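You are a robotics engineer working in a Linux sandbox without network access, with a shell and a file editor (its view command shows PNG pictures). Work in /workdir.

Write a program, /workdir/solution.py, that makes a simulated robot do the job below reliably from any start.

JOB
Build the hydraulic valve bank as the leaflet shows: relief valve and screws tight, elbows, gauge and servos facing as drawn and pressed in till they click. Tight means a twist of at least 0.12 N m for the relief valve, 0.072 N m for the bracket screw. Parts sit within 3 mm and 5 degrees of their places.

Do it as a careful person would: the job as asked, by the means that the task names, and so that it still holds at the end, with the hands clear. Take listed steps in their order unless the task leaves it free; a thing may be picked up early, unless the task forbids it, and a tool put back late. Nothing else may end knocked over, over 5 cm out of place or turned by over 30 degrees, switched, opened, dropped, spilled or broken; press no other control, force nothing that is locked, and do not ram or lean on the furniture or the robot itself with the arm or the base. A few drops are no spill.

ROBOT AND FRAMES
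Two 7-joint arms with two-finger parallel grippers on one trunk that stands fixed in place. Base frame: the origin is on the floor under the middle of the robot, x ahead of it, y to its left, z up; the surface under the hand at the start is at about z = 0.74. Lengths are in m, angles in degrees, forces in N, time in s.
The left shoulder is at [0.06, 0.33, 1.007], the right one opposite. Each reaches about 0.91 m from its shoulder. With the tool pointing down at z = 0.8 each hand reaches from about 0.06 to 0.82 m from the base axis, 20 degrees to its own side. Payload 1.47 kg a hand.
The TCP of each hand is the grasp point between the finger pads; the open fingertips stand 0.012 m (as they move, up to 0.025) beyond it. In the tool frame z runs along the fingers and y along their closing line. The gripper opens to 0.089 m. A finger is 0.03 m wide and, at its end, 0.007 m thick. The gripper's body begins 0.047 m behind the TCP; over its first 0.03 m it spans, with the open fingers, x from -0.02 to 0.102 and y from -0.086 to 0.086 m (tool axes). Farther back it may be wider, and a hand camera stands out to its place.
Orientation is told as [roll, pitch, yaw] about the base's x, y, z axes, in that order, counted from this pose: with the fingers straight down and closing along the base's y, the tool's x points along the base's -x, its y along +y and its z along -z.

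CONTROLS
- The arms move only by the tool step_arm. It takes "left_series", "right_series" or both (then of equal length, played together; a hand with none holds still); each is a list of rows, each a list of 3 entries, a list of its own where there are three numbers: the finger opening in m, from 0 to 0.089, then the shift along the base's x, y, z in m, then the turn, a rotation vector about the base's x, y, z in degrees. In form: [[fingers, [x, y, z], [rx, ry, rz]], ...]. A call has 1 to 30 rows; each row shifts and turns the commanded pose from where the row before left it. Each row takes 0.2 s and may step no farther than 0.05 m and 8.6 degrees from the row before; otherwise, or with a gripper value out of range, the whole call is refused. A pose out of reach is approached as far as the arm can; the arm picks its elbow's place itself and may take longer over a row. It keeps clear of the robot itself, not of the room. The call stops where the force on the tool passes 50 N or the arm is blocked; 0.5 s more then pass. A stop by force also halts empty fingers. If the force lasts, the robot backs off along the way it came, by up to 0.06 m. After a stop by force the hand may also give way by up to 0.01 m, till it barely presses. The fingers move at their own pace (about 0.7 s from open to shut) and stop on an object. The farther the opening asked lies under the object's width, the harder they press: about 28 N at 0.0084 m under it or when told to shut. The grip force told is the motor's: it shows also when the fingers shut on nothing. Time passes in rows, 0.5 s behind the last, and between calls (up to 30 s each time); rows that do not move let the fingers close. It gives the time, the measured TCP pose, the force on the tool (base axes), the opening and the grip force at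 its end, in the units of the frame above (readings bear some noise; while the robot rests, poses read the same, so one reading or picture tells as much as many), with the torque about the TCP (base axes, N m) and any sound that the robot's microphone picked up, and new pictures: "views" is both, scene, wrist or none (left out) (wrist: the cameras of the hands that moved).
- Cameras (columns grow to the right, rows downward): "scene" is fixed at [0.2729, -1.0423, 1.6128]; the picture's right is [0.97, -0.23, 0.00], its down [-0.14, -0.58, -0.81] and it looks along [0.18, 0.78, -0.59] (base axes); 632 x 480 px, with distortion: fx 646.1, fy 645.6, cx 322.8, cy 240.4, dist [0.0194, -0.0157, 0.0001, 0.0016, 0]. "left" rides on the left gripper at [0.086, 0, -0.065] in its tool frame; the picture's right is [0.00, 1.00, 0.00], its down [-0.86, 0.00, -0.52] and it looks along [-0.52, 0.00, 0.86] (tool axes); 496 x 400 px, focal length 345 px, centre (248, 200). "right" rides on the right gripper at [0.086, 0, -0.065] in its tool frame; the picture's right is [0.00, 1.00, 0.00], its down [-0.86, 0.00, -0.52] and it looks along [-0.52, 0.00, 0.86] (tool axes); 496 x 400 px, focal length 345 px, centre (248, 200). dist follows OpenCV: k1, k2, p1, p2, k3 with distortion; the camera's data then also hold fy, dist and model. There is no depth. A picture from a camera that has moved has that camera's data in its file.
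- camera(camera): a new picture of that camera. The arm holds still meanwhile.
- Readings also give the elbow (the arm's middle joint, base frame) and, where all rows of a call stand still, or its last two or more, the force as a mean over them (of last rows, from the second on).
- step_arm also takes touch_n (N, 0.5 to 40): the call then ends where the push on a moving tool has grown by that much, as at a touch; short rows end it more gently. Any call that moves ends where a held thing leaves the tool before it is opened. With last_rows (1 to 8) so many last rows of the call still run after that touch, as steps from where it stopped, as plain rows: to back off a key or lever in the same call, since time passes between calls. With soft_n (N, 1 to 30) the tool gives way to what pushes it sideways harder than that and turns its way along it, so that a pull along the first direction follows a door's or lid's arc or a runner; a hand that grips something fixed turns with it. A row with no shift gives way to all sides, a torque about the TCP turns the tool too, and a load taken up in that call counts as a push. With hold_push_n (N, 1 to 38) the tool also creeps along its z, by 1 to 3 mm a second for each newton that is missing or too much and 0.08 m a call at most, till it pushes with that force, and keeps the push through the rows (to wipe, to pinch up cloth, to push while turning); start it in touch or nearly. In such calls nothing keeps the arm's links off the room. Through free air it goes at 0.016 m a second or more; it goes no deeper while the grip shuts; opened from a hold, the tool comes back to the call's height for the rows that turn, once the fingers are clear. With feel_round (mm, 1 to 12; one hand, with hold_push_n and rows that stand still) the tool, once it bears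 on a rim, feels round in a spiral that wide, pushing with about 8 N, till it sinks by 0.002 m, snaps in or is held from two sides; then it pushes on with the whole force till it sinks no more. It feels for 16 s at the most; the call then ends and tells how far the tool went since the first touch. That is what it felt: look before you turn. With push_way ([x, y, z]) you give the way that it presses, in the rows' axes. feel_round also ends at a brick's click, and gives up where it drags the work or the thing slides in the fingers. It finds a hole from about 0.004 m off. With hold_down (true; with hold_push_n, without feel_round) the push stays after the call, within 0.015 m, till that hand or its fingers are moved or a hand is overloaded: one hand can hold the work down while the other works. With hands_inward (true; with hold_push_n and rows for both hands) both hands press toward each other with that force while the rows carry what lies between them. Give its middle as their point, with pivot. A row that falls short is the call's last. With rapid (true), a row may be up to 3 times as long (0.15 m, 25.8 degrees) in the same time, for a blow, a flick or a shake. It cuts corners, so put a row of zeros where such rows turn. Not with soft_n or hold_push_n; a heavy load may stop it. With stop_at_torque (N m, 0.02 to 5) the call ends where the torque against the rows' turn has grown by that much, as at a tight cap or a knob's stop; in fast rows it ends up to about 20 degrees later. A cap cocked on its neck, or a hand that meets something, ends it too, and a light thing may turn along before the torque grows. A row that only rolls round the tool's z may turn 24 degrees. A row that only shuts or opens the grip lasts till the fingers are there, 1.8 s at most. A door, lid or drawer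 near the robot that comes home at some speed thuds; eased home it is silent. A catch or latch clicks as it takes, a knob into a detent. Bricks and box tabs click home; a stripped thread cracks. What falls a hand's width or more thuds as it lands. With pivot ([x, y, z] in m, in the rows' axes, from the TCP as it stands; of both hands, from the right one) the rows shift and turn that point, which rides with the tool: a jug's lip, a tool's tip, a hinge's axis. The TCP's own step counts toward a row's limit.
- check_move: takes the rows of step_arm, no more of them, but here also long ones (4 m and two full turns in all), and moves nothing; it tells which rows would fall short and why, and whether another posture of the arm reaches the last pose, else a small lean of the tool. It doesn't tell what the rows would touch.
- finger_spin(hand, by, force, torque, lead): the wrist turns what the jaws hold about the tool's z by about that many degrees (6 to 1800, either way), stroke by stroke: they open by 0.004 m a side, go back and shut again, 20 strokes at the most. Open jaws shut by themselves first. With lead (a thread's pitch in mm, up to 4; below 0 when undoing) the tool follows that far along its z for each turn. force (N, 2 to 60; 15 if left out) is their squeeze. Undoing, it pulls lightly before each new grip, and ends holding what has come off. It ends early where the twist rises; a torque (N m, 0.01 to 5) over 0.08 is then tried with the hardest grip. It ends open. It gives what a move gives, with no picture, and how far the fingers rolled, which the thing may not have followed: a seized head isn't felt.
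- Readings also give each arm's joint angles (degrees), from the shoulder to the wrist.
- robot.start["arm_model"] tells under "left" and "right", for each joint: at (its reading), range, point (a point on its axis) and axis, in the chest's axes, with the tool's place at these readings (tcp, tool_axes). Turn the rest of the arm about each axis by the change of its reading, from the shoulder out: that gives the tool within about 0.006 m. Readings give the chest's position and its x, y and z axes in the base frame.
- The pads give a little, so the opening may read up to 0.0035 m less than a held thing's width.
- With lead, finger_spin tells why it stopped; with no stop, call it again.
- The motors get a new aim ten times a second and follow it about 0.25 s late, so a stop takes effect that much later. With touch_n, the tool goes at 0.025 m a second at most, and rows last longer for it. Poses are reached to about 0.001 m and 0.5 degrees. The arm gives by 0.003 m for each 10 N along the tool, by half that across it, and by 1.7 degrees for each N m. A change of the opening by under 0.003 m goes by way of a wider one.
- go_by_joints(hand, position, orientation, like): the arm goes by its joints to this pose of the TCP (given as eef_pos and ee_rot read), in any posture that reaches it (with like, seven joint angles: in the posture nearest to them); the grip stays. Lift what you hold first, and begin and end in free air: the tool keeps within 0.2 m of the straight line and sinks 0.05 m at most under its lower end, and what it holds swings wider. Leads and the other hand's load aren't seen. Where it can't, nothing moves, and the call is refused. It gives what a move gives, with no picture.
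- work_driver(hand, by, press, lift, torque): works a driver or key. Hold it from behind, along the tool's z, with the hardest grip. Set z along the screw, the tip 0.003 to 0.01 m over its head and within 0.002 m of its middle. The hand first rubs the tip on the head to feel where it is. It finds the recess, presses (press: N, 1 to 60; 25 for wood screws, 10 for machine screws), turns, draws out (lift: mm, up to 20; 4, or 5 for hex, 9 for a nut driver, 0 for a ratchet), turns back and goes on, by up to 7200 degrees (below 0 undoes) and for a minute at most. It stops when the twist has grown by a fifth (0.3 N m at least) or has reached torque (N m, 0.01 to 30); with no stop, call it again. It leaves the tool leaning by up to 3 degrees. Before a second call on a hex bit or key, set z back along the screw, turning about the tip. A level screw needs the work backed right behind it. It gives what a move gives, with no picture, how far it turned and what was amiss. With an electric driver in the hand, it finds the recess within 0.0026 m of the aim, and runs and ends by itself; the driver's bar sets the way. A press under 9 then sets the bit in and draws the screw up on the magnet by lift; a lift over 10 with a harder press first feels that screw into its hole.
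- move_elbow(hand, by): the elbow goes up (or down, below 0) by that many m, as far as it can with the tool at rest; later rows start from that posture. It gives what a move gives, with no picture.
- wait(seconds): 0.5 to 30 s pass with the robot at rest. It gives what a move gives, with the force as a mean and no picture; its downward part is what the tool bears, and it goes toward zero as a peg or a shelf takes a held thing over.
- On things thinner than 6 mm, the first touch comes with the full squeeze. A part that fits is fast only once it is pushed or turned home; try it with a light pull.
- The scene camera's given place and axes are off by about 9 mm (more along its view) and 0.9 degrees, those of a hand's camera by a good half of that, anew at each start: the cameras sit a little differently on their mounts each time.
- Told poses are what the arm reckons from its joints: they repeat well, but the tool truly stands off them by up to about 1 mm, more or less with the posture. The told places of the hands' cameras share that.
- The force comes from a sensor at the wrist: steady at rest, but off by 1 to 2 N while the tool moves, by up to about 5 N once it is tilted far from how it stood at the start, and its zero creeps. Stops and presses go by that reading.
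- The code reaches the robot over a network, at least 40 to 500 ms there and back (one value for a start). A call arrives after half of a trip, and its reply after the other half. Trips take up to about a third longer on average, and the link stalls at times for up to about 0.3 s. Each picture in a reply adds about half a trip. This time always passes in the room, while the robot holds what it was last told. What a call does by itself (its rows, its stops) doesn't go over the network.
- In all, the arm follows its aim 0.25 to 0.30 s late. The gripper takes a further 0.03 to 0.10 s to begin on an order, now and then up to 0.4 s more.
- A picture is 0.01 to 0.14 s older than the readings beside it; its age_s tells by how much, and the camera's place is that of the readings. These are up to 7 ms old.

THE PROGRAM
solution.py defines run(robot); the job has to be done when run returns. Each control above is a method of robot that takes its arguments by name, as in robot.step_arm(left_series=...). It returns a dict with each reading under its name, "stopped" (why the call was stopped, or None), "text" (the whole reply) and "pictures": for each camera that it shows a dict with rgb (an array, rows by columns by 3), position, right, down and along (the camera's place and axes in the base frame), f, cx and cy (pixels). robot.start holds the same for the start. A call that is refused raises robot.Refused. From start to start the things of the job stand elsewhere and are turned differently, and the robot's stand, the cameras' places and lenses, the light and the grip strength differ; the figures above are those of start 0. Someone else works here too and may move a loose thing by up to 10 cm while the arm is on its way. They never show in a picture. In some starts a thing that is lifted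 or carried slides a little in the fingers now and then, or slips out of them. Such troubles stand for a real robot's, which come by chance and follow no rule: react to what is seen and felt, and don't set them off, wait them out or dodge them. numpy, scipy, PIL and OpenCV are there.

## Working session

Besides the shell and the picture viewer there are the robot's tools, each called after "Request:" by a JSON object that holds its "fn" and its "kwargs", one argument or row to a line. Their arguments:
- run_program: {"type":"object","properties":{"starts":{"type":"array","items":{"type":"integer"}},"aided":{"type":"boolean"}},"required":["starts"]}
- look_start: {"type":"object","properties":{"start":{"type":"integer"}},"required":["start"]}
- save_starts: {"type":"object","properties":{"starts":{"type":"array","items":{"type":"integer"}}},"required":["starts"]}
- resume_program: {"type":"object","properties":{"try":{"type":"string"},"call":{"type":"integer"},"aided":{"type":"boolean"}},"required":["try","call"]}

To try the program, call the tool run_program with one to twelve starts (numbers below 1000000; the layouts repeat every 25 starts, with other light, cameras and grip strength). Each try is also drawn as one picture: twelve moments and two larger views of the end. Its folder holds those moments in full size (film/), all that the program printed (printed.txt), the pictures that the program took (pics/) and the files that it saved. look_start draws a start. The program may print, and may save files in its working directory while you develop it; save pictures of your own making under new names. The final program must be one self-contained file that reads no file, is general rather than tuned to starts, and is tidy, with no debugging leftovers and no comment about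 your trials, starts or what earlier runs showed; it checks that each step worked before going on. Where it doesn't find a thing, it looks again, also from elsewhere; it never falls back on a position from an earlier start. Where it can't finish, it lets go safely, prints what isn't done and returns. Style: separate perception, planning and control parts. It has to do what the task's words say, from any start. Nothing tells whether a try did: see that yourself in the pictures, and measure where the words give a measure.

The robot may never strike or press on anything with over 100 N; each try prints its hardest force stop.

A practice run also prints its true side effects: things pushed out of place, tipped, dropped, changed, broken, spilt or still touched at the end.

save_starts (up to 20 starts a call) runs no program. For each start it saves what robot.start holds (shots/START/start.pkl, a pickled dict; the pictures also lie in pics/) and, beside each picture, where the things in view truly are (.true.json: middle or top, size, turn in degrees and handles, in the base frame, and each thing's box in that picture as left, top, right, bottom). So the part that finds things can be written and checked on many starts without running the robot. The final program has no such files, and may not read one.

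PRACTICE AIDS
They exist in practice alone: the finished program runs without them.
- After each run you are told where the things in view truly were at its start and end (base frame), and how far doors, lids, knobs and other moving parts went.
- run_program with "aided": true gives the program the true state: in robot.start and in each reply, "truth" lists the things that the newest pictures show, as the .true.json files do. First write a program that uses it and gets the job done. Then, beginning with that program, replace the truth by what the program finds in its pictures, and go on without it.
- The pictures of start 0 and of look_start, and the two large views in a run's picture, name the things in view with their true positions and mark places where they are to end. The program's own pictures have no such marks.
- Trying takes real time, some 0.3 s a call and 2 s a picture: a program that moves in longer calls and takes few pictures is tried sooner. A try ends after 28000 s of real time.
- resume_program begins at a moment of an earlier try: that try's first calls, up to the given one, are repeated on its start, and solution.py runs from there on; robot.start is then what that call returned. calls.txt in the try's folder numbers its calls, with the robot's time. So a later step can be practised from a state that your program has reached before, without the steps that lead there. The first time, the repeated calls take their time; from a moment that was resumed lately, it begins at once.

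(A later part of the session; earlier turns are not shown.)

```bash
cd /workdir && cat src/d_search.py
```

```text
PLAN_CELL = 2 * MM
PLAN = np.moveaxis(np.mgrid[-0.1:1.1:PLAN_CELL, -0.9:0.8:PLAN_CELL], 0, -1)
FLAT = (3, 3, 0.4, 0.5, 0.5, 10)
LEANING = (4, 4, 4, 20, 20, 20)
LEAST_MERIT = 0.42
RACK_HEIGHT = 23 * MM
TALLEST = 0.23


@dataclass(eq=False)
class Thing:
    kind: Kind
    pose: np.ndarray
    merit: float = 0.0    # how well the pictures bear the pose out, 1 at best,
    support: float = 0.0  # and that weighed by how much of them it explains
    sure: bool = False    # it has been seen from close by
    failures: int = 0

    @property
    def middle(self):
        return apply(self.pose, self.kind.shape.middle)


def plan_cells(points, cell=PLAN_CELL):
    """Where points are on the plan of the bench, as pixels of a map."""
    return ((points[..., :2] - PLAN[0, 0] + (PLAN_CELL - cell) / 2) / cell)[..., ::-1]


def on_plan(view, image, height):
    """An image (0 to 1) laid onto the plan at a height over the bench, and where the view reaches."""
    steps = np.array([Y * PLAN_CELL, X * PLAN_CELL, np.r_[PLAN[0, 0], TABLE + height] - view.eye])
    lens = np.array([[view.focal, 0, view.centre[0]], [0, view.focal, view.centre[1]], [0, 0, 1]])
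    depth = (TABLE + height - view.eye[2]) / np.minimum(view.falls, -1e-3)
    reached = (depth > 0) & (depth < view.free)
    layers = np.dstack([image * reached, reached]).astype(np.float32)
    return cv2.warpPerspective(layers, lens @ (steps @ view.axes).T, PLAN.shape[1::-1], flags=cv2.WARP_INVERSE_MAP | cv2.INTER_LINEAR)


def votes(views, image_of, height):
    """For each cell of the plan, the mean of what the views show there at a height, and how many reach it."""
    total = sum(on_plan(view, image_of(view), height) for view in views)
    return total[..., 0] / np.maximum(total[..., 1], 1), total[..., 1]


def blurred(plan, radius):
    return cv2.GaussianBlur(plan, (0, 0), radius / PLAN_CELL)


def bench_outline(views):
    """The corners of the bench top, as cells of the plan."""
    yellow = votes(views, lambda view: (view.shown == BENCH) & (view.colour[..., 1] - view.colour[..., 0] > -0.05), 0)[0]
    top = cv2.morphologyEx(np.uint8(blurred(yellow, 4 * MM) > 0.55), cv2.MORPH_OPEN, np.ones((9, 9)))
    _, patches, sizes, _ = cv2.connectedComponentsWithStats(top)
    return cv2.convexHull(cv2.findNonZero(np.uint8(patches == 1 + sizes[1:, cv2.CC_STAT_AREA].argmax())))[:, 0]


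def filled(outline):
    return cv2.fillConvexPoly(np.zeros(PLAN.shape[:2], np.uint8), cv2.convexHull(np.int32(outline)), 1)


def furniture_heights(views, outline, unknown):
    """How high racks, the leaflet and other things stand over each cell. Small ones count as `unknown` high."""
    def footprint(colours, height):
        taken = votes(views, lambda view: np.isin(view.shown, colours), height)[0]
        clear = votes(views, lambda view: view.shown == BENCH, height)[0]
        return cv2.morphologyEx(np.uint8(taken > 2.5 * clear + 0.05) & on_bench, cv2.MORPH_OPEN, np.ones((3, 3)))

    origin = plan_cells(np.zeros(3))
    on_bench = cv2.erode(filled(np.vstack([outline, origin + 4 * (outline - origin)])), np.ones((7, 7)))
    heights = np.float32(RACK_HEIGHT * (footprint([WOOD], 12 * MM) | footprint([WOOD], 20 * MM)))
    foreign = cv2.morphologyEx(footprint(range(BRASS, GREY), 6 * MM), cv2.MORPH_OPEN, np.ones((5, 5)))
    for contour in cv2.findContours(foreign, cv2.RETR_EXTERNAL, cv2.CHAIN_APPROX_SIMPLE)[0]:
        corners = PLAN[tuple(cv2.approxPolyDP(cv2.convexHull(contour), 2, True)[:, 0, ::-1].T)]
        sides = np.roll(corners, -1, 0) - corners
        inward = unit(sides[:, ::-1] * [1, -1])
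        front = np.argmax(norm(sides) * (inward * unit(corners)).sum(1))
        if norm(sides[front]) > 0.15:
            behind = filled(plan_cells(np.vstack([corners, corners + 0.3 * inward[front]])))
            heights = np.maximum(heights, behind * np.clip((PLAN - corners[front]) @ inward[front] * 2.2 + 0.015, 0, 0.33))
        else:
            heights = np.maximum(heights, filled(contour[:, 0]) * unknown)
    return np.float32(heights)


def resting(kind, ups, step, floor=0):
    """Poses of a thing that lies with these directions up, its mark over the origin."""
    turns = np.vstack([turn(Z, np.arange(0, 1 if kind.round and not any(up[:2]) else 360, step))
                       @ Rotation.align_vectors([Z], [unit(np.array(up, float))])[0].as_matrix() for up in ups])
    places = -turns @ np.multiply(kind.mark[:3], MM)
    places[:, 2] = TABLE + floor * MM - (turns[:, 2] @ kind.shape.corners.T).min(1)
    return pose(turns, places)


def all_round(kind):
    """Directions all round a thing, some 30 degrees apart."""
    return [turn(Z, yaw) @ turn(Y, pitch) @ Z for pitch in range(0, 181, 30)
            for yaw in np.linspace(0, 360, 1 if kind.round else 1 + int(11 * np.sin(np.radians(pitch))), endpoint=False)]


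def best_views(views, point, most=4):
    """The nearest views of a point; all by one camera, where that has two."""
    seeing = sorted((view for view in views if view.sees(point + 12 * MM * np.array([X, -X, Y, -Y])).sum() > 2),
                    key=lambda view: norm(view.eye - point))
    for view in seeing:
        same = [other for other in seeing if other.camera is view.camera]
        if len(same) > 1:
            return same[:most]
    return seeing[:most]


def weigh(kind, where, views, apart=True):
    """A thing at this pose, with its merit in the views. One that lies `apart` has bench round it."""
    shape = kind.shape
    score, area = np.sum([view.match(shape, where, grain=32) for view in views], 0)[:, 0]
    offsets, sharpness = np.hstack([view.edge_offsets(shape, where, 0)[2:] for view in views])
    if not (area and len(offsets)):
        return Thing(kind, where)
    merit = 0.5 + 0.5 * score / (SUREST * (area + 0.03 * len(views) * (shape.radius / MM) ** 2))
    merit *= min(1, 0.25 + 0.5 * np.mean(sharpness * np.exp(-(offsets / 1.5) ** 2)))
    if apart:
        around = np.concatenate([view.surroundings(shape, where) for view in views] + [[BENCH]])
        own = np.isin(around, (DARK, PALE) if kind.colour == GREY else kind.colour)
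        merit *= np.clip(0.5 + np.isin(around, (BENCH, WOOD, MIRROR)).mean(), 0, 1) * max(0, 1 - 2.5 * own.mean())
    return Thing(kind, where, merit, merit * max(score, 0) ** 0.5)


def fit_at(kind, spot, views, floors):
    """The pose that explains the views best, of a thing whose mark is near a spot."""
    def best(poses, rises, keep, play):
        across = np.linspace(-1, 1, 7) * np.clip(0.9 * kind.mark[3], 6, 18)
        shifts = np.array(list(itertools.product(across, across, rises))) * MM
        found = search(kind.shape, shifted(poses, spot * [1, 1, 0]), views, shifts, keep)
        return max((weigh(kind, refine(kind.shape, where, views, play), views) for where in found), key=support_of)

    step = np.clip(0.35 / kind.shape.radius, 5, 20)
    thing = max((best(np.vstack([resting(kind, [up], step, floor) for floor in floors]), (0,), 1 + 2 // len(kind.rests), FLAT)
                 for up in kind.rests), key=support_of)
    if len(views) < 2 or len(kind.rests) < 2 or kind is SCREW or thing.merit < 0.15:
        return thing
    leaning = weigh(kind, refine(kind.shape, thing.pose, views, LEANING), views)
    if leaning.merit < 0.68:
        leaning = max(leaning, best(resting(kind, all_round(kind), 30), (0, 5, 10), 8, LEANING), key=support_of)
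    if leaning.support < 1.06 * thing.support:
        return thing
    sunk = max(0, TABLE - apply(leaning.pose, kind.shape.corners)[:, 2].min())
    return weigh(kind, refine(kind.shape, shifted(leaning.pose, sunk * Z), views, (3, 3, 0.3, 2, 2, 5), reaches=(4, 0, 0)), views)


def support_of(thing):
    return thing.support


def find(kind, count, views, area, floors=()):
    """Up to so many things of a kind, the surest first. `area` weighs the plan's cells; what is found is painted out."""
    radius, found, fits = kind.mark[3] * MM, [], []
    height = apply(resting(kind, kind.rests[:1], 360, kind.floors[0])[0], np.multiply(kind.mark[:3], MM))[2] - TABLE
    share = votes(views, lambda view: view.chance(kind.colour), height)[0]
    strength = (blurred(share, 0.6 * radius) - 1.5 * blurred(share, radius + 12 * MM) * (kind is not PLATE)) * area
    peaks = (strength == cv2.dilate(strength, np.ones((7, 7)))) & (strength > 0.03)
    for spot in PLAN[peaks][np.argsort(-strength[peaks])][:count + 4]:
        spot = np.r_[spot, TABLE + height]
        near = [view for view in views if view.sees(spot)] if kind is STAND else best_views(views, spot)
        if near and all(norm(spot - other.middle) > 8 * MM for other in fits):
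            fits.append(fit_at(kind, spot, near, kind.floors + floors))
            fits[-1].merit *= lookup(area, plan_cells(spot))
    for thing in sorted(fits, key=lambda fit: -fit.merit):
        if thing.merit > LEAST_MERIT and len(found) < count and all(norm(thing.middle - other.middle) > 9 * MM for other in found):
            found.append(kind is GAUGE and read_dial(thing, views) or thing)
            for view in views:
                view.paint_out(kind.shape, thing.pose)
    return found


def follow(thing, views, play, reach=(6, 6), axes=np.eye(3)):
    """A thing found again near where it was, within `reach` mm along the first two of `axes`."""
    shifts = np.array(list(itertools.product(*np.outer(reach, np.linspace(-MM, MM, 9)), [0]))) @ axes.T
    starts = [thing.pose] + search(thing.kind.shape, [thing.pose], views, shifts, 1)
    fits = [weigh(thing.kind, refine(thing.kind.shape, where, views, play, axes), views, apart=False) for where in starts]
    return fits[1] if fits[1].merit > fits[0].merit + 0.02 else fits[0]


def read_dial(gauge, views):
    """The gauge with its pose turned about its axis as the needle shows, or None where no view has the dial."""
    angles = np.arange(0, 360, 1.5)
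    ring = turn(Z, angles) @ X
    points = apply(gauge.pose, ((ring[:, None] * np.linspace(3, 9, 9)[:, None] + 19.3 * Z) * MM).reshape(-1, 3))
    seeing = [view for view in views if angle_between(view.eye - gauge.middle, gauge.pose[:3, 2]) < 62 and view.sees(points).all()]
    if not seeing:
        return None
    view = min(seeing, key=lambda other: norm(other.eye - gauge.middle))
    grey = sample(view.rgb.mean(2), view.project(points)[0].reshape(len(angles), -1, 2))
    dark = np.sort(np.median(grey) - grey, 1)[:, :7].mean(1)
    weight = np.clip(dark - 0.5 * dark.max(), 0, None) * (abs(wrap(angles - angles[dark.argmax()])) < 20)
    return Thing(GAUGE, gauge.pose @ pose(turn(Z, heading(weight @ ring) - NEEDLE)), gauge.merit)


def find_held(part, view):
    """The pose of a part between the fingers, in the tool's frame: as it was, unless it has plainly slid down or tipped."""
    closing = view.tool[:3, 1]
    side = unit(np.cross(closing, Z))
    axes = np.transpose([side, np.cross(closing, side), closing])
    before = weigh(part.kind, view.tool @ part.pose, [view], apart=False)
    found = follow(before, [view], (0.2, 0.7, 0.25, 0.7, 0.7, 1), (1, 8), axes)
    moved = norm(apply(found.pose, part.kind.shape.corners) - apply(before.pose, part.kind.shape.corners)).max()
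    return inverse(view.tool) @ found.pose if moved > 2.5 * MM and found.merit > max(LEAST_MERIT, before.merit + 0.1) else part.pose


def find_seated(kind, seat_pose, views):
    """A part standing in its seat, at whatever height and turn."""
    turns = np.zeros(1) if kind.round else np.arange(0, 360, 180 if kind in (SERVO, PLATE) else 10)
    start, = search(kind.shape, seat_pose @ pose(turn(Z, turns)), views, np.outer(np.arange(0, 9, 1.5) * MM, Z), 1)
    return weigh(kind, refine(kind.shape, start, views, (0.5, 0.5, 3, 2, 2, 6)), views, apart=False)


class Workbench:
    """What is known of the bench: its furniture, the loose parts, and the block with what is fitted to it."""

    def __init__(self):
        self.outline = self.stand = self.block = None
        self.furniture = np.full(PLAN.shape[:2], TALLEST, np.float32)
        self.loose = []
        self.fitted = []

    def missing(self, kind):
        wanted = sum(seat.kind is kind and seat not in self.fitted for seat in SEATS)
        return wanted - sum(thing.kind is kind for thing in self.loose)

    def seat_pose(self, seat):
        return pose(upright(self.block.pose[:3, :3]), apply(self.block.pose, np.multiply(seat.place, MM)))

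    def fit(self, seat):
        """Notes that a seat is finished. Its part belongs to the block from now on."""
        self.fitted.append(seat)
        part = [solid.moved(pose(position=np.multiply(seat.place, MM))) for solid in seat.kind.shape.solids]
        self.block.kind = replace(BLOCK, shape=Shape(self.block.kind.shape.solids + part))

    def area(self):
        """How likely each cell is to hold a part."""
        area = np.float32(cv2.dilate(filled(self.outline), np.ones((7, 7))))
        if self.block:
            area *= np.clip(1.9 - 2 * norm(PLAN - self.block.middle[:2]), 0.5, 1)
        return area

    def cleared(self, views, spared=None):
        """Copies of the views in which the known things hide what is behind them and count for nothing."""
        views = [view.behind(self.stand.kind.shape, self.stand.pose) if self.stand else view for view in views]
        views = [view.copy() for view in views]
        for thing, view in itertools.product([self.block] + self.loose, views):
            if thing and thing is not spared:
                view.paint_out(thing.kind.shape, thing.pose)
        return views

    def survey(self, views):
        """Takes in the whole bench anew."""
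        kind = self.block.kind if self.block else BLOCK
        self.outline, self.loose, self.block, self.stand = bench_outline(views), [], None, None
        self.block, = find(kind, 1, self.cleared(views), self.area()) or [None]
        self.stand, = find(STAND, 1, self.cleared(views), self.area()) or [None]
        views = self.cleared(views)
        for kind in PARTS:
            self.loose += find(kind, self.missing(kind), views, self.area()) if self.missing(kind) else []
        for thing in filter(None, self.loose + [self.block]):
            thing.sure = thing is self.block or (thing.kind in (SPOOL, COUPLING, RELIEF) and thing.pose[2, 2] > 0.995)
        self.furniture = furniture_heights(views, self.outline, 0.06 if self.stand else TALLEST)
        for plate in (thing for thing in self.loose if thing.kind is PLATE):
            hollow = filled(plan_cells(apply(plate.pose, box((-41, 41), (-42, 42), (0, 1), WOOD).corners))) > 0
            self.furniture[hollow & (abs(self.furniture - RACK_HEIGHT) < MM)] = 5 * MM

    def search(self, kind, views):
        """Looks for the missing parts of a kind, also on top of the racks and of the block."""
        floors = (BLOCK_TOP,) + (BLOCK_TOP + PLATE_TOP,) * any(seat.kind is PLATE for seat in self.fitted)
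        found = find(kind, self.missing(kind), self.cleared(views), self.area(), floors)
        self.loose += found
        return found

    def follow_block(self, views):
        """Finds the block again near where it was, and tells whether it is there."""
        level = pose(turn(Z, heading(self.block.pose[:3, 0])), np.r_[self.block.pose[:2, 3], TABLE + BLOCK_TOP * MM])
        found = follow(Thing(self.block.kind, level), views, (3, 3, 1.5, 0.7, 0.7, 3), (8, 8))
        self.block.sure = found.merit > 0.55
        if self.block.sure:
            self.block.pose = found.pose
        return self.block.sure

    def find_block(self, views):
        """Looks for the block after it has moved, and tells whether it is found."""
        for found in find(self.block.kind, 1, self.cleared(views, self.block), self.area()):
            self.block.pose, self.block.sure = found.pose, True
        return self.block.sure

    def heights(self, spared=None):
        """The height of all that stands on the bench, on a plan with cells of 1 mm."""
        heights = cv2.resize(self.furniture, None, fx=2, fy=2, interpolation=cv2.INTER_NEAREST) + TABLE
        things = [thing for thing in [self.block, self.stand] + self.loose if thing and thing is not spared]
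        solids = [apply(thing.pose, solid.corners) for thing in things for solid in thing.kind.shape.solids]
        tops = np.zeros_like(heights)
        for corners in sorted(solids, key=lambda points: points[:, 2].max()):
            cv2.fillConvexPoly(tops, cv2.convexHull(np.int32(plan_cells(corners, MM) * 16)), corners[:, 2].max(), shift=4)
        return np.maximum(heights, tops)
```

```bash
cd /workdir && cat src/a_geometry.py src/b_models.py
```

```text
"""Builds the hydraulic valve bank as its leaflet shows.

The file has five parts: geometry, models of the things, perception, planning and control.
Poses are 4 x 4 matrices in the base frame, in metres; shapes are written in millimetres.
"""
import contextlib
import copy
import functools
import itertools
from dataclasses import dataclass, replace

import cv2
import numpy as np
from scipy.optimize import least_squares
from scipy.spatial.transform import Rotation

# ======================================================================================
# Geometry
# ======================================================================================

MM = 0.001
TABLE = 0.74
X, Y, Z = np.eye(3)
TOOL_DOWN = np.diag([-1.0, 1.0, -1.0])


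def turn(axis, degrees):
    """Rotation matrices about an axis; `degrees` may be an array."""
    k = np.cross(np.eye(3), axis)
    a = np.radians(degrees)[..., None, None]
    return np.eye(3) + np.sin(a) * k + (1 - np.cos(a)) * (k @ k)


def pose(rotation=np.eye(3), position=(0, 0, 0)):
    """Poses from rotations and positions, broadcast against each other."""
    rotation, position = np.asarray(rotation), np.asarray(position)
    out = np.zeros(np.broadcast_shapes(rotation.shape[:-2], position.shape[:-1]) + (4, 4))
    out[..., :3, :3], out[..., :3, 3], out[..., 3, 3] = rotation, position, 1
    return out


def shifted(poses, by):
    return pose(position=by) @ poses


def inverse(poses):
    back = np.swapaxes(poses[..., :3, :3], -1, -2)
    return pose(back, -(back @ poses[..., :3, 3:])[..., 0])


def apply(poses, points):
    """Points (n x 3, or one) carried by one pose or by several."""
    moved = np.asarray(points) @ np.swapaxes(poses[..., :3, :3], -1, -2)
    return moved + (poses[..., None, :3, 3] if np.ndim(points) > 1 else poses[..., :3, 3])


def norm(vectors):
    return np.linalg.norm(vectors, axis=-1)


def unit(vectors):
    return vectors / np.maximum(norm(vectors), 1e-12)[..., None]


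def rotvec(rotation):
    return Rotation.from_matrix(rotation).as_rotvec()


def angle_between(a, b):
    return np.degrees(np.arccos(np.clip((unit(a) * unit(b)).sum(-1), -1, 1)))


def heading(vector):
    return np.degrees(np.arctan2(vector[..., 1], vector[..., 0]))


def wrap(degrees):
    return (degrees + 180) % 360 - 180


def upright(rotation):
    """The nearest rotation whose z axis points straight up."""
    return Rotation.align_vectors([Z], [rotation[:, 2]])[0].as_matrix() @ rotation

# ======================================================================================
# Models of the things
# ======================================================================================

NOTHING, BENCH, WOOD, BRASS, ORANGE, RED, BLUE, PURPLE, GREEN, DARK, PALE, GREY, MIRROR = range(-1, 12)


class Solid:
    """A convex outline (counter-clockwise) drawn out along the z of `axes`."""

    def __init__(self, outline, heights, colour, axes=np.eye(3)):
        n = len(outline)
        here, after = np.arange(n), np.roll(np.arange(n), -1)
        corners = np.array([[x, y, z] for z in heights for x, y in outline]) * MM
        normals = np.vstack([unit(np.cross(corners[after] - corners[here], Z)), -Z, Z])
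        self.offsets = (normals * corners[np.r_[here, 0, n]]).sum(1)
        self.corners, self.normals, self.colour = corners @ axes.T, normals @ axes.T, colour
        self.ends = self.corners[np.c_[np.r_[here, here + n, after], np.r_[after, after + n, after + n]]]
        self.sides = self.normals[np.c_[np.r_[here, here, here], np.r_[here * 0 + n, here * 0 + n + 1, after]]]

    def moved(self, where):
        solid, rotation = copy.copy(self), where[:3, :3].T
        solid.corners, solid.ends = apply(where, self.corners), self.ends @ rotation + where[:3, 3]
        solid.normals, solid.sides = self.normals @ rotation, self.sides @ rotation
        solid.offsets = self.offsets + solid.normals @ where[:3, 3]
        return solid


def box(xs, ys, zs, colour, axes=np.eye(3)):
    (x0, x1), (y0, y1) = sorted(xs), sorted(ys)
    return Solid([(x0, y0), (x1, y0), (x1, y1), (x0, y1)], zs, colour, axes)


def rod(radius, zs, colour, at=(0, 0), axes=np.eye(3)):
    angles = np.radians(np.arange(0, 360, 22.5))
    return Solid(np.c_[np.cos(angles), np.sin(angles)] * radius * 1.013 + at, zs, colour, axes)


class Shape:
    """A body made of solids, each of one colour."""

    def __init__(self, solids):
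        self.solids = solids
        most = max(len(s.offsets) for s in solids)
        self.normals = np.array([np.resize(s.normals, (most, 3)) for s in solids], np.float32)
        self.offsets = np.array([np.resize(s.offsets, most) for s in solids], np.float32)
        self.colours = np.array([s.colour for s in solids])
        self.corners = np.vstack([s.corners for s in solids])
        self.ends = np.vstack([s.ends for s in solids])
        self.sides = np.vstack([s.sides for s in solids])
        self.middle = (self.corners.min(0) + self.corners.max(0)) / 2
        self.radius = norm(self.corners - self.middle).max()

    def cast(self, origin, rays):
        """How far along each ray the body is met, and in which colour."""
        gaps = (self.offsets - self.normals @ origin).T.astype(np.float32)[..., None]
        slopes = np.swapaxes(self.normals, 0, 1) @ rays.T.astype(np.float32) + np.float32(1e-12)
        with np.errstate(divide="ignore", invalid="ignore"):
            steps = gaps / slopes
        enter = np.where(slopes < 0, steps, 0).max(0)
        enter[enter >= np.where(slopes < 0, np.inf, steps).min(0)] = np.inf
        depth = enter.min(0)
        return depth, np.where(np.isfinite(depth), self.colours[enter.argmin(0)], NOTHING)

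    def depth_inside(self, points):
        """How deep points lie in the body; below 0 outside it."""
        return (self.offsets - np.tensordot(np.float32(points), self.normals, (-1, -1))).min(-1).max(-1)

    def skin(self, spacing):
        """Points spread over the whole surface."""
        grid = np.stack(np.meshgrid(*map(np.arange, self.corners.min(0), self.corners.max(0), [spacing] * 3)), -1).reshape(-1, 1, 3)
        depths = self.offsets - np.tensordot(grid[:, 0], self.normals, (-1, -1))
        point, solid = np.nonzero(abs(depths.min(2)) < spacing / 2)
        face = depths[point, solid].argmin(1)
        faces = grid[point, 0] + self.normals[solid, face] * depths[point, solid, face, None]
        points = np.vstack([self.corners, self.edge_points(spacing)[0], faces])
        points = points[abs(self.depth_inside(points)) < 0.1 * MM]
        return points[np.unique(np.round(points / spacing * 1.5), axis=0, return_index=True)[1]]

    def edge_points(self, spacing, chosen=slice(None)):
        """Points spread along the edges, and the edges' directions there."""
        start, run = self.ends[chosen, 0], self.ends[chosen, 1] - self.ends[chosen, 0]
        counts = np.maximum(1, np.round(norm(run) / spacing)).astype(int)
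        edge = np.repeat(np.arange(len(counts)), counts)
        part = (np.arange(len(edge)) - (np.cumsum(counts) - counts)[edge] + 0.5) / counts[edge]
        return start[edge] + part[:, None] * run[edge], unit(run)[edge]

    def outline(self, eye, spacing):
        """Points on the edges that are turned toward `eye`."""
        return self.edge_points(spacing, ((self.sides * (eye - self.ends[:, :1])).sum(2) > 0).any(1))


@dataclass(eq=False)
class Kind:
    """A kind of thing. Its z axis points up when it is fitted."""
    name: str
    shape: Shape
    colour: int                  # the colour that it is spotted by,
    mark: tuple                  # where the patch of that colour is, and its radius
    rests: tuple = ((0, 0, 1),)  # its directions that may point up when it lies on the bench
    round: bool = False
    floors: tuple = (0,)         # heights over the bench that it may lie at


ALONG_Y = turn(X, -90)
BLOCK_TOP = 21.3
POSTS = ((-67, 50), (67, 50))
BORES = ((-36, 38), (0, 38), (36, 38))

BLOCK = Kind("valve block", Shape([
    box((-80, 80), (-14, 60.3), (-BLOCK_TOP, -0.3), MIRROR), box((-80, 80), (-14, 60.3), (-0.3, 0), PALE),
    *[solid for x, colour in ((-61, RED), (61, BLUE)) for solid in (
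        rod(10.9, (0, 0.05), colour, (x, 0)), rod(6.4, (0, 0.1), PALE, (x, 0)), rod(3.3, (0, 0.15), DARK, (x, 0)))],
    *[rod(5.1, (0, 32), MIRROR, at) for at in POSTS],
    *[rod(5.3, (0, 0.1), DARK, at) for at in BORES],
    rod(4.4, (0, 0.1), DARK, (21, 0)), rod(3.4, (0, 0.1), DARK, (-21, 0)),
    *[rod(3.5, (60.3, 71), BRASS, (x + side, 11.4), ALONG_Y) for x, _ in BORES for side in (-7, 7)]]),
    BLUE, (61, 0, 0, 10))

STAND = Kind("tool stand", Shape([
    box((-57, 140), (-33, 33), (0, 70), MIRROR), rod(11, (90, 126), BRASS), rod(14, (126, 195), BRASS),
    box((68, 98), (-15, 30), (70, 116), MIRROR), box((64, 102), (-21, 21), (116, 225), GREEN)]),
    BRASS, (0, 0, 155, 14))

PLATE = Kind("servo plate", Shape([
    box((-44.4, 44.4), (-23.6, -16.4), (0, 4), GREEN), box((-44.4, 44.4), (15.6, 23.6), (0, 4), GREEN),
    box((-27.6, -8.2), (-23.6, 23.6), (0, 4), GREEN), box((8.2, 27.6), (-23.6, 23.6), (0, 4), GREEN),
    Solid([(44.4, -23.6), (52, -23.6), (77.5, -8.8), (77.5, 23.6), (44.4, 23.6)], (0, 4), GREEN),
    Solid([(-44.4, 23.6), (-77.5, 23.6), (-77.5, -8.8), (-52, -23.6), (-44.4, -23.6)], (0, 4), GREEN),
    *[rod(3.2, (4, 4.1), MIRROR, (x, 4.1)) for x, _ in POSTS]]),
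    GREEN, (0, 3, 4, 40), floors=(14, 4))

SERVO = Kind("servo", Shape([
    box((-7.25, 7.25), (-14.6, 14.6), (-8.2, 21), DARK), box((-7.25, 7.25), (-21, 21), (0, 2.1), DARK),
    box((-7.4, 7.4), (-14.75, 14.75), (6.8, 14.8), PURPLE),
    rod(2.7, (-14, -8.2), BRASS, (0, -7.1)), rod(4.2, (21, 21.2), PALE, (0, -7.1))]),
    PURPLE, (0, 0, 10.8, 10), ((1, 0, 0), (-1, 0, 0), (0, 0, -1)))

RED_ELBOW, BLUE_ELBOW = (Kind(name + " elbow", Shape([
    rod(2.8, (-10, 0), BRASS), box((-5.9, 5.9), (-5.9, 5.9), (0, 9.5), BRASS), box((-5.9, 5.9), (-5.9, 5.9), (9.5, 18), colour),
    rod(4.2, (-12, -5.9), BRASS, (0, -11.7), ALONG_Y), rod(5.4, (-15, -12), colour, (0, -11.7), ALONG_Y)]),
    colour, (0, -3, 13, 7), ((1, 0, 0), (-1, 0, 0), (0, -1, 0), (0, 0, -1))) for name, colour in (("red", RED), ("blue", BLUE)))

GAUGE = Kind("gauge", Shape([
    rod(2.8, (-9, 0), BRASS), rod(5, (0, 7), BRASS), rod(13.6, (6.9, 7), PALE),
    rod(13.8, (7, 19), MIRROR), rod(12.5, (19, 19.1), PALE)]),
    PALE, (0, 0, 16, 12), ((0, 0, 1), (0, 0, -1), (1, 0, 0)), round=True)

RELIEF = Kind("relief valve", Shape([rod(3.8, (-8, 0), BRASS), rod(6.3, (0, 8), BRASS), rod(11.2, (8, 20), DARK)]),
              DARK, (0, 0, 14, 11), ((0, 0, 1), (0, 0, -1), (1, 0, 0), (16, 0, 7.4)), round=True)

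SPOOL = Kind("spool", Shape([rod(4.8, (-16, 0), BRASS), rod(7.3, (0, 10.5), BRASS), rod(3, (10.5, 16.2), BRASS)]),
             BRASS, (0, 0, 2, 8), ((0, 0, 1), (16, 0, 2.5)), round=True)

COUPLING = Kind("coupling", Shape([rod(7.4, (0, 16.5), ORANGE), rod(3, (-0.05, 16.55), MIRROR)]),
                ORANGE, (0, 0, 8, 8), ((0, 0, 1), (1, 0, 0)), round=True)

SCREW = Kind("bracket screw", Shape([rod(2.4, (-12, 0), GREY), rod(4.5, (0, 4), GREY)]),
             GREY, (0, 0, 1, 4), ((0, 0, 1), (0, 0, -1), (12, 0, 2.1)), round=True)

PARTS = (PLATE, SERVO, RED_ELBOW, BLUE_ELBOW, COUPLING, RELIEF, GAUGE, SPOOL, SCREW)
NEEDLE = -138


@dataclass(eq=False)
class Seat:
    """A place on the block, in mm, and the kind of part that belongs there."""
    name: str
    kind: Kind
    place: tuple


def row(kind, y, z):
    return [Seat(f"{kind.name} {n + 1}", kind, (x, y, z)) for n, (x, _) in enumerate(BORES)]


PLATE_TOP = 36.8
SEATS = (
    Seat("relief valve", RELIEF, (21, 0, 0)), *row(SPOOL, 38, 0), *row(COUPLING, 38, 10.5),
    Seat("blue elbow", BLUE_ELBOW, (61, 0, 0)), Seat("red elbow", RED_ELBOW, (-61, 0, 0)), Seat("gauge", GAUGE, (-21, 0, 0)),
    Seat("servo plate", PLATE, (0, 45.8, PLATE_TOP - 4)),
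    *[Seat(f"bracket screw {n + 1}", SCREW, (x, y, PLATE_TOP)) for n, (x, y) in enumerate(POSTS)],
    *row(SERVO, 45.2, PLATE_TOP))

CAMERA_PLACE = np.array([0.086, 0, -0.065])
CAMERA_PITCH = 31.13
CAMERA_AXES = turn(Y, -CAMERA_PITCH) @ turn(Z, 90)
FINGER_HALF_WIDTH = 15.7


def finger_reach(gap):
    """How far the fingertips stand beyond the TCP at this opening."""
    return np.sqrt(0.055 ** 2 - (gap / 2 - 0.009) ** 2) - 0.0305


def finger_solids(gap):
    """Tip, shank, knuckle and links of each finger."""
    g, tip, width = gap / 2 / MM, finger_reach(gap) / MM, (-FINGER_HALF_WIDTH, FINGER_HALF_WIDTH)
    solids = []
    for s in (-1, 1):
        link = [(s * y, z) for y, z in ((g + 2, tip - 42), (8, -47), (8, -70), (g + 44, -70), (g + 44, -48), (g + 17, tip - 36))]
        solids += [box(width, (s * g, s * (g + 7)), (tip - 12, tip), DARK),
                   box(width, (s * g, s * (g + 13)), (tip - 42, tip - 11), DARK),
                   box((-18, 18), (s * (g + 2), s * (g + 19)), (tip - 54, tip - 30), DARK),
                   Solid(cv2.convexHull(np.float32(link))[:, 0], (-16, 16), DARK, np.array([Y, Z, X]).T)]
    return solids


HAND_BODY = Shape([
    Solid([(-21, -47), (-26, -80), (-39, -110), (-39, -160), (39, -160), (39, -110), (27, -47)], (-55, 55), PALE, turn(X, 90)),
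    box((-59, -30), (-25, 25), (-127, -83), DARK),
    Solid([(30, -115), (30, -135), (104, -112), (116, -88), (82, -62), (68, -80)], (-18, 18), DARK, turn(X, 90)),
    rod(41, (-290, -160), PALE)])
```

```bash
cd /workdir && cat dev/debug.py dev/lg.sh dev/resume.py dev/lab.py dev/show.py dev/build.py dev/edit.py dev/tr.py; ls runs | tail -20
```

```text
# ---------------------------------------------------------------- debug hooks
import pickle, time, traceback, sys
np.set_printoptions(precision=1,suppress=True,linewidth=200)
LOG=open('log.txt','w'); T0=[0.0]; DEPTH=[0]; TRUTH={}; NCALL=[0]; VIEWS=[]; FITS=[]; JOB=[None]; R0=time.time()
NAMES={'valve block':'valve block','servo plate':'servo plate','servo':'valve servo','red elbow':'red elbow','blue elbow':'blue elbow','gauge':'pressure gauge','relief valve':'relief valve','spool':'valve spool','coupling':'shaft coupling','bracket screw':'bracket screw'}
def log(*a):
    print(f"{T0[0]:6.1f} #{NCALL[0]:<4}"+' '*DEPTH[0],*a,file=LOG); LOG.flush()
_print=print
def print(*a,**k):
    if 'file' not in k: log('PRINT',*a)
    if 'file' in k or not QUIET or str(a[0]).startswith(('Not done','The valve')): _print(*a,**k)
class Spy:
    def __init__(s,robot): s.r=robot; s.start=robot.start; s.Refused=robot.Refused
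    def __getattr__(s,name):
        def call(**k):
            try: r=getattr(s.r,name)(**k)
            except s.Refused as e: log('REFUSED',name,str(e)[:200]); raise
            NCALL[0]+=1; T0[0]=r.get('time_s',T0[0])
            if r.get('truth') and name=='camera': TRUTH['now']=r['truth']
            side=k.get('hand') or ('left' if 'left_series' in k else 'right')
            extra=[l[:110] for l in r.get('text','').split('\n') if l and not l.startswith(('left','right','chest','time_s','truth'))]
            if name!='camera' and (VERBOSE or extra or any(o in k for o in ('touch_n','torque','hold_push_n'))):
                opts={a:b for a,b in k.items() if a not in ('left_series','right_series','hand','position','orientation','like')}
                log(' .',name[:4],opts or '',np.array(r[side+'_eef_pos'])*1000,'f',np.array(r[side+'_force']),f"tz{r[side+'_wrist_torque'][2]} gap{r[side+'_finger_gap']*1000:.1f} g{r[side+'_gripper_force']} j7 {r[side+'_joint angles'][6]}",'|'.join(extra).replace('the force on the tool changed by as much as was asked','TOUCH'))
            return r
        return call
def err(t,where=None):
    where=t.pose if where is None else where
    c=apply(where,t.kind.shape.middle)
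    tr=[x for x in TRUTH.get('now',[]) if x['name']==NAMES.get(t.kind.name)]
    s=f"{t.kind.name} m{t.merit:.2f} {where[:3,3]*1000} yaw{heading(where[:3,0]):.1f} up{np.round(where[2,:3]*100).astype(int)}"
    if tr and t.kind.name!='valve block':
        x=min(tr,key=lambda x:norm(c-x['centre'])); s+=f" e{(c-x['centre'])*1000} tyaw{x['yaw']} tilt{x['tilt']}"
    elif tr:
        x=tr[0]; s+=f" e{(apply(where,np.array([0,28.5,0])*MM)-x['centre'])[:2]*1000} tyaw{x['yaw']}"
    return s
def show(v):
    if isinstance(v,Thing): return err(v)
    if isinstance(v,Seat): return v.name
    if isinstance(v,Kind): return v.name
    if isinstance(v,Stance): return f"{v.side} {v.tool[:3,3]*1000} tilt{angle_between(v.tool[:3,2],-Z):.0f} q{np.round(v.joints).astype(int)}"
    if isinstance(v,Hold): return f"hold w{v.width*1000:.0f} slant{angle_between(v.tool[:3,2],-Z):.0f} {inverse(v.tool)[:3,3]*1000}"+' ROUGH'*v.rough
    if isinstance(v,View): return f"v{v.n}"
    if isinstance(v,(list,tuple)): return '('+', '.join(show(x) for x in v)+')'
    if isinstance(v,(float,np.floating)): return f"{v:.4g}"
    if isinstance(v,np.ndarray) and v.shape==(4,4): return f"{v[:3,3]*1000} up{np.round(v[2,:3]*100).astype(int)}"
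    return str(v)[:60]
def trace(cls,name,before=True,after=False):
    f=getattr(cls,name)
    def g(self,*a,**k):
        if before: log(name,*[show(x) for x in a])
        DEPTH[0]+=1; t=time.time()
        try: r=f(self,*a,**k)
        finally: DEPTH[0]-=1
        if after: log('=',name,show(r),f"[{time.time()-t:.0f}s]" if time.time()-t>3 else '')
        return r
    setattr(cls,name,g)
for n in 'survey examine look_for look_for_block pick lay_down insert check fasten fill park'.split(): trace(Job,n)
trace(Job,'travel'); trace(Job,'find_placed',False,True); trace(Workbench,'search',False,True)
for n in 'grasp seating laying last_grip'.split(): trace(Planner,n,False,True)
_picture=Arm.picture
def picture(self):
    v=_picture(self); v.n=NCALL[0]
    VIEWS.append(dict(n=v.n,side=self.side,tool=v.tool,gap=v.gap,axes=v.told_axes,f=v.focal,c=v.centre,truth=TRUTH.get('now'),png=cv2.imencode('.png',v.rgb.astype(np.uint8))[1]))
    return v
Arm.picture=picture
def note_fit(tag,thing,views,where=None):
    FITS.append(dict(tag=tag,kind=thing.kind.name,pose=thing.pose if where is None else where,merit=thing.merit,views=[v.n for v in views],fitted=[s.name for s in JOB[0].bench.fitted]))
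    log('~',tag,len(FITS)-1,show(views[:4]),err(thing,where))
_follow=follow
def follow(thing,views,*a,**k):
    r=_follow(thing,views,*a,**k); note_fit('follow',r,views); 
    d=inverse(thing.pose)@r.pose; log('     moved',(r.pose-thing.pose)[:3,3]*1000,np.degrees(rotvec(r.pose[:3,:3]@thing.pose[:3,:3].T))) if thing.kind.name!='valve block' else 0
    return r
_held=find_held
def find_held(part,view):
    r=_held(part,view); log('     HELD',('SLID' if r is not part.pose else 'kept'),err(Thing(part.kind,view.tool@r)).split('up')[1]); return r
_seated=find_seated
def find_seated(kind,where,views):
    r=_seated(kind,where,views); note_fit('seated',r,views); log('     off',(inverse(where)@r.pose)[:3,3]*1000); return r
_fit_at=fit_at
def fit_at(kind,spot,views,floors):
    r=_fit_at(kind,spot,views,floors)
    if r.merit>0.3: note_fit('fit',r,views)
    return r
_init=Job.__init__
def init(self,robot): _init(self,robot); JOB[0]=self
Job.__init__=init
_run=run
QUIET=True; VERBOSE=False
# ---- checkpoints
import io, zlib, base64
STATES={}; RESUME=None
SHARED={f'k{i}':k for i,k in enumerate(PARTS+(BLOCK,STAND))}|{f's{i}':s for i,s in enumerate(SEATS)}
CLASSES={c.__name__:c for c in (Thing,Hold,Camera,Workbench,Arm,Chain,Kind,Shape,Solid,Job)}
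class Pk(pickle.Pickler):
    def persistent_id(s,o):
        if isinstance(o,Spy): return 'robot'
        if isinstance(o,Kind) and o.name=='valve block': return 'k9'
        if isinstance(o,type) and o.__name__ in CLASSES: return 'c'+o.__name__
        if isinstance(o,(Kind,Seat)): return next(n for n,x in SHARED.items() if x is o)
def freeze(job):
    b=io.BytesIO(); Pk(b,2).dump(job); return zlib.compress(b.getvalue())
def thaw(data,robot):
    class Un(pickle.Unpickler):
        def persistent_load(s,n): return robot if n=='robot' else CLASSES[n[1:]] if n[0]=='c' else SHARED[n]
    job=Un(io.BytesIO(zlib.decompress(data))).load(); done,job.bench.fitted=job.bench.fitted,[]
    for seat in done: job.bench.fit(seat)
    return job
_step=Job.step
def step(self,seat):
    try: STATES[NCALL[0]]=freeze(self)
    except Exception as e: log('nofreeze',repr(e)[:100])
    _step(self,seat)
Job.step=step
def run(robot):
    spy=Spy(robot)
    try:
        if RESUME:
            NCALL[0]=RESUME[0]; job=JOB[0]=thaw(base64.b85decode(RESUME[1]),spy)
            try: resumed(job)
            finally: job.leave()
        else: _run(spy)
    except Exception: log(traceback.format_exc()); _print(traceback.format_exc()[-600:])
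    finally:
        j=JOB[0]; log('END real',time.time()-R0,'cpu',time.process_time())
        pickle.dump(dict(views=VIEWS,fits=FITS,states=STATES,cams={s:(a.camera.mount,a.camera.bench) for s,a in j.arms.items()},outline=j.bench.outline,furniture=j.bench.furniture),open('log.pkl','wb'))
UNTIL=16
def resumed(job):
    while len(job.bench.fitted)<UNTIL and job.fill(next_seat(job.bench)): pass
# usage: lg.sh run_start from to [grep -v pattern]
grep -v "~ fit" runs/${1/_/_start}/log.txt | awk -v a=$2 -v b=$3 '{n=substr($2,2)+0; if (n>=a && n<=b) print}' | grep -v -E "${4:-XXXX}" | sed -E 's/ +/ /g; s/\[ /[/g; s/stop_at_torque/sat/; s/\{.touch_n.: ([0-9.]+)\}/t\1/; s/ \(left hand\)| \(right hand\)//; s/the twist at the wrist rose to the torque asked for/TWIST/; s/; the commanded.*//; s/; the comm?a?n?d?e?d?$//' | cut -c1-${W:-170}
# python dev/resume.py 025_7 CALL [extra lines]  -> builds solution.py resuming at the last checkpoint <= CALL
import sys,pickle,base64,subprocess
D=pickle.load(open(f"/workdir/runs/{sys.argv[1].replace('_','_start')}/log.pkl",'rb'))['states']
n=max(k for k in D if k<=int(sys.argv[2])); print('resume at call',n)
open('/workdir/tmp/state.py','w').write(f"RESUME=({n},{base64.b85encode(D[n])!r})\n")
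subprocess.run([sys.executable,'/workdir/dev/build.py','/workdir/tmp/state.py']+sys.argv[3:])
import pickle,glob,time,sys,json,os
sys.path.insert(0,'/workdir/dev')
from util import montage
from tr import things as true_things
for f in sorted(glob.glob('/workdir/src/[a-z]_*.py')): exec(compile(open(f).read(),f,'exec'))
np.set_printoptions(precision=2,suppress=True,linewidth=170)
STARTS=[0,4,8,11,12,13,14,15,16,17,19,20,23,24]
def rawlog(s):
    L=pickle.load(open(glob.glob(f'/workdir/runs/02[12]_start{s}/log.pkl')[0],'rb'))
    for l in L: l['pic']['rgb']=cv2.imdecode(l['pic']['rgb'],1)
    return L
def load7():
    L=pickle.load(open('/workdir/runs/007_start7/log.pkl','rb')); cams={h:Camera() for h in ('left','right')}
    V=[View(cams[l['hand']],l['pic'],pose(l['R'],l['p']),l['gap']) for l in L]
    cams['left'].calibrate(V[:4]); cams['right'].calibrate(V[33:37])
    return cams,V
def draw(view,items,zoom=1,crop=None,img=None):
    im=(view.rgb if img is None else img).astype(np.uint8)
    o=np.zeros(2)
    if crop is not None:
        c,r=crop; u=view.project(np.asarray(c))[0]; o=np.round(u-r); im=cv2.warpAffine(im,np.float32([[1,0,-o[0]],[0,1,-o[1]]]),(2*r,2*r))
    im=cv2.resize(im,None,fx=zoom,fy=zoom,interpolation=cv2.INTER_CUBIC)
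    for sh,w in items:
        p=view.edge_offsets(sh,w,0)[0]
        for u in (view.project(p)[0]-o+0.5)*zoom-0.5: cv2.circle(im,tuple(np.round(u*8).astype(int).tolist()),6,(0,255,255),-1,cv2.LINE_AA,3)
    return im
PAL=np.array([(200,180,130),(120,60,20),(255,220,0),(255,120,0),(255,0,0),(0,60,255),(170,0,220),(0,170,0),(20,20,20),(0,220,220),(128,128,128)],np.uint8)
def classes(v):
    im=PAL[v.shown]; im[v.free<FAR]//=3; return im

def survey(s):
    """calibrated cameras and (undeveloped) survey views, plus truth"""
    L=rawlog(s); cams={h:Camera() for h in ('left','right')}; V={h:[] for h in cams}; T=[]
    for h in cams:
        ls=[l for l in L if l['hand']==h]
        vs=[View(cams[h],l['pic'],l['tcp'],l['gap']) for l in ls]
        cams[h].calibrate(vs[:3])
        V[h]=[v for v,l in zip(vs,ls) if l['tag']=='survey']
        cams[h].learn_bench(V[h])
    for l in L:
        for t in l['truth'] or []:
            if not any(o['name']==t['name'] and np.allclose(o['centre'],t['centre'],atol=0.003) for o in T): T.append(t)
    return cams,V,T

KINDS={k.name:k for k in PARTS+(BLOCK,STAND)}
class Run:
    def __init__(s,name):
        s.dir=glob.glob(f'/workdir/runs/{name}')[0]; s.D=pickle.load(open(s.dir+'/log.pkl','rb')); s.cams={}
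        for h,(m,b) in s.D['cams'].items(): c=Camera(); c.mount,c.bench=m,b; s.cams[h]=c
        s.raw={v['n']:v for v in s.D['views']}; s.fits=s.D['fits']
    def view(s,n,develop=True):
        d=s.raw[n]; a=d['axes']
        v=View(s.cams[d['side']],dict(rgb=cv2.imdecode(d['png'],1),right=a[:,0],down=a[:,1],along=a[:,2],f=d['f'],cx=d['c'][0]+.5,cy=d['c'][1]+.5),d['tool'],d['gap']); v.n=n; v.truth=d['truth']; v.side=d['side']
        return v.develop() if develop else v
    def thing(s,i):
        f=s.fits[i]; k=KINDS[f['kind']]
        if k is BLOCK and f['fitted']:
            k=replace(BLOCK,shape=Shape(BLOCK.shape.solids+[so.moved(pose(position=np.multiply(se.place,MM))) for se in SEATS if se.name in f['fitted'] for so in se.kind.shape.solids]))
        return Thing(k,f['pose'],f['merit'])
    def show(s,i,cls=True,size=240,k=0):
        t=s.thing(i); v=s.view(s.fits[i]['views'][k]); r=int(min(250,max(30,1.7*t.kind.shape.radius*v.focal/v.project(t.middle)[1])))
        out=[draw(v,[(t.kind.shape,t.pose)],zoom=size/2/r,crop=(t.middle,r))]
        if cls: out.append(draw(v,[],zoom=size/2/r,crop=(t.middle,r),img=classes(v)))
        out=[cv2.resize(o,(size,size)) for o in out]
        cv2.putText(out[0],f"{i} {t.merit:.2f}",(2,14),0,.5,(255,255,255),2); cv2.putText(out[0],f"{i} {t.merit:.2f}",(2,14),0,.5,(0,0,0),1)
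        return out

def load_job(name,call):
    import io,zlib
    D=pickle.load(open(f"/workdir/runs/{name.replace('_','_start')}/log.pkl",'rb'))['states']; n=max(k for k in D if k<=call)
    SH={f'k{i}':k for i,k in enumerate(PARTS+(BLOCK,STAND))}|{f's{i}':s for i,s in enumerate(SEATS)}
    class Un(pickle.Unpickler):
        def persistent_load(s,n): return None if n=='robot' else globals()[n[1:]] if n[0]=='c' else SH[n]
    job=Un(io.BytesIO(zlib.decompress(D[n]))).load(); done,job.bench.fitted=job.bench.fitted,[]
    for seat in done: job.bench.fit(seat)
    return job
exec(open('dev/lab.py').read())
ims=[]; cls=True; size=240; cols=6
for a in sys.argv[1:]:
    if a=='-n': cls=False
    elif a.startswith('-s'): size=int(a[2:]); cols=1440//size
    elif '_' in a: R=Run(a.replace('_','_start'))
    elif a[0]=='v': ims.append(cv2.resize(R.view(int(a[1:]),False).rgb.astype(np.uint8),(size,size)))
    else: ims+=R.show(int(a),cls,size)
montage(ims,cols,'tmp/a.png')
import glob,sys,re
src='\n'.join(open(f).read().rstrip('\n')+'\n' if i==0 else open(f).read().rstrip('\n')+'\n' for i,f in enumerate(sorted(glob.glob('/workdir/src/[a-z]_*.py'))))
src=re.sub(r'\n+(# =+\n# \w)',r'\n\n\n\1',src)
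if sys.argv[1:]==['final']: src=''.join(l for l in src.splitlines(True) if '#DBG' not in l)
else: src+=open('/workdir/dev/debug.py').read()+'\n'+'\n'.join(open(a).read() if a.endswith('.py') else a for a in sys.argv[1:])+'\n'
compile(src,'solution.py','exec'); open('/workdir/solution.py','w').write(src); print(len(src.splitlines()),'lines')
def sub(p,pairs):
    s=open(p).read()
    for a,b in pairs:
        assert s.count(a)==1,(p,a,s.count(a)); s=s.replace(a,b)
    open(p,'w').write(s)
import json,sys
def things(s):
    out=[]
    for c in ('scene','left','right'):
        for t in json.load(open(f'/workdir/shots/{s}/pics/000_{c}.true.json'))['things']:
            if not any(o['name']==t['name'] and o['centre']==t['centre'] for o in out): out.append(t)
    return out
if __name__=='__main__':
    for s in sys.argv[1:]:
        for t in sorted(things(s),key=lambda t:t['name']): print(t['name'],t['centre'],t['yaw'],t['tilt'])
022_start20
022_start23
022_start24
022_start4
022_start8
023_start0
023_start7
023_start8
024_start0
024_start7
024_start8
025_start0
025_start7
025_start8
026_start0
027_start0
028_start0
028_start13
028_start7
028_start8
```

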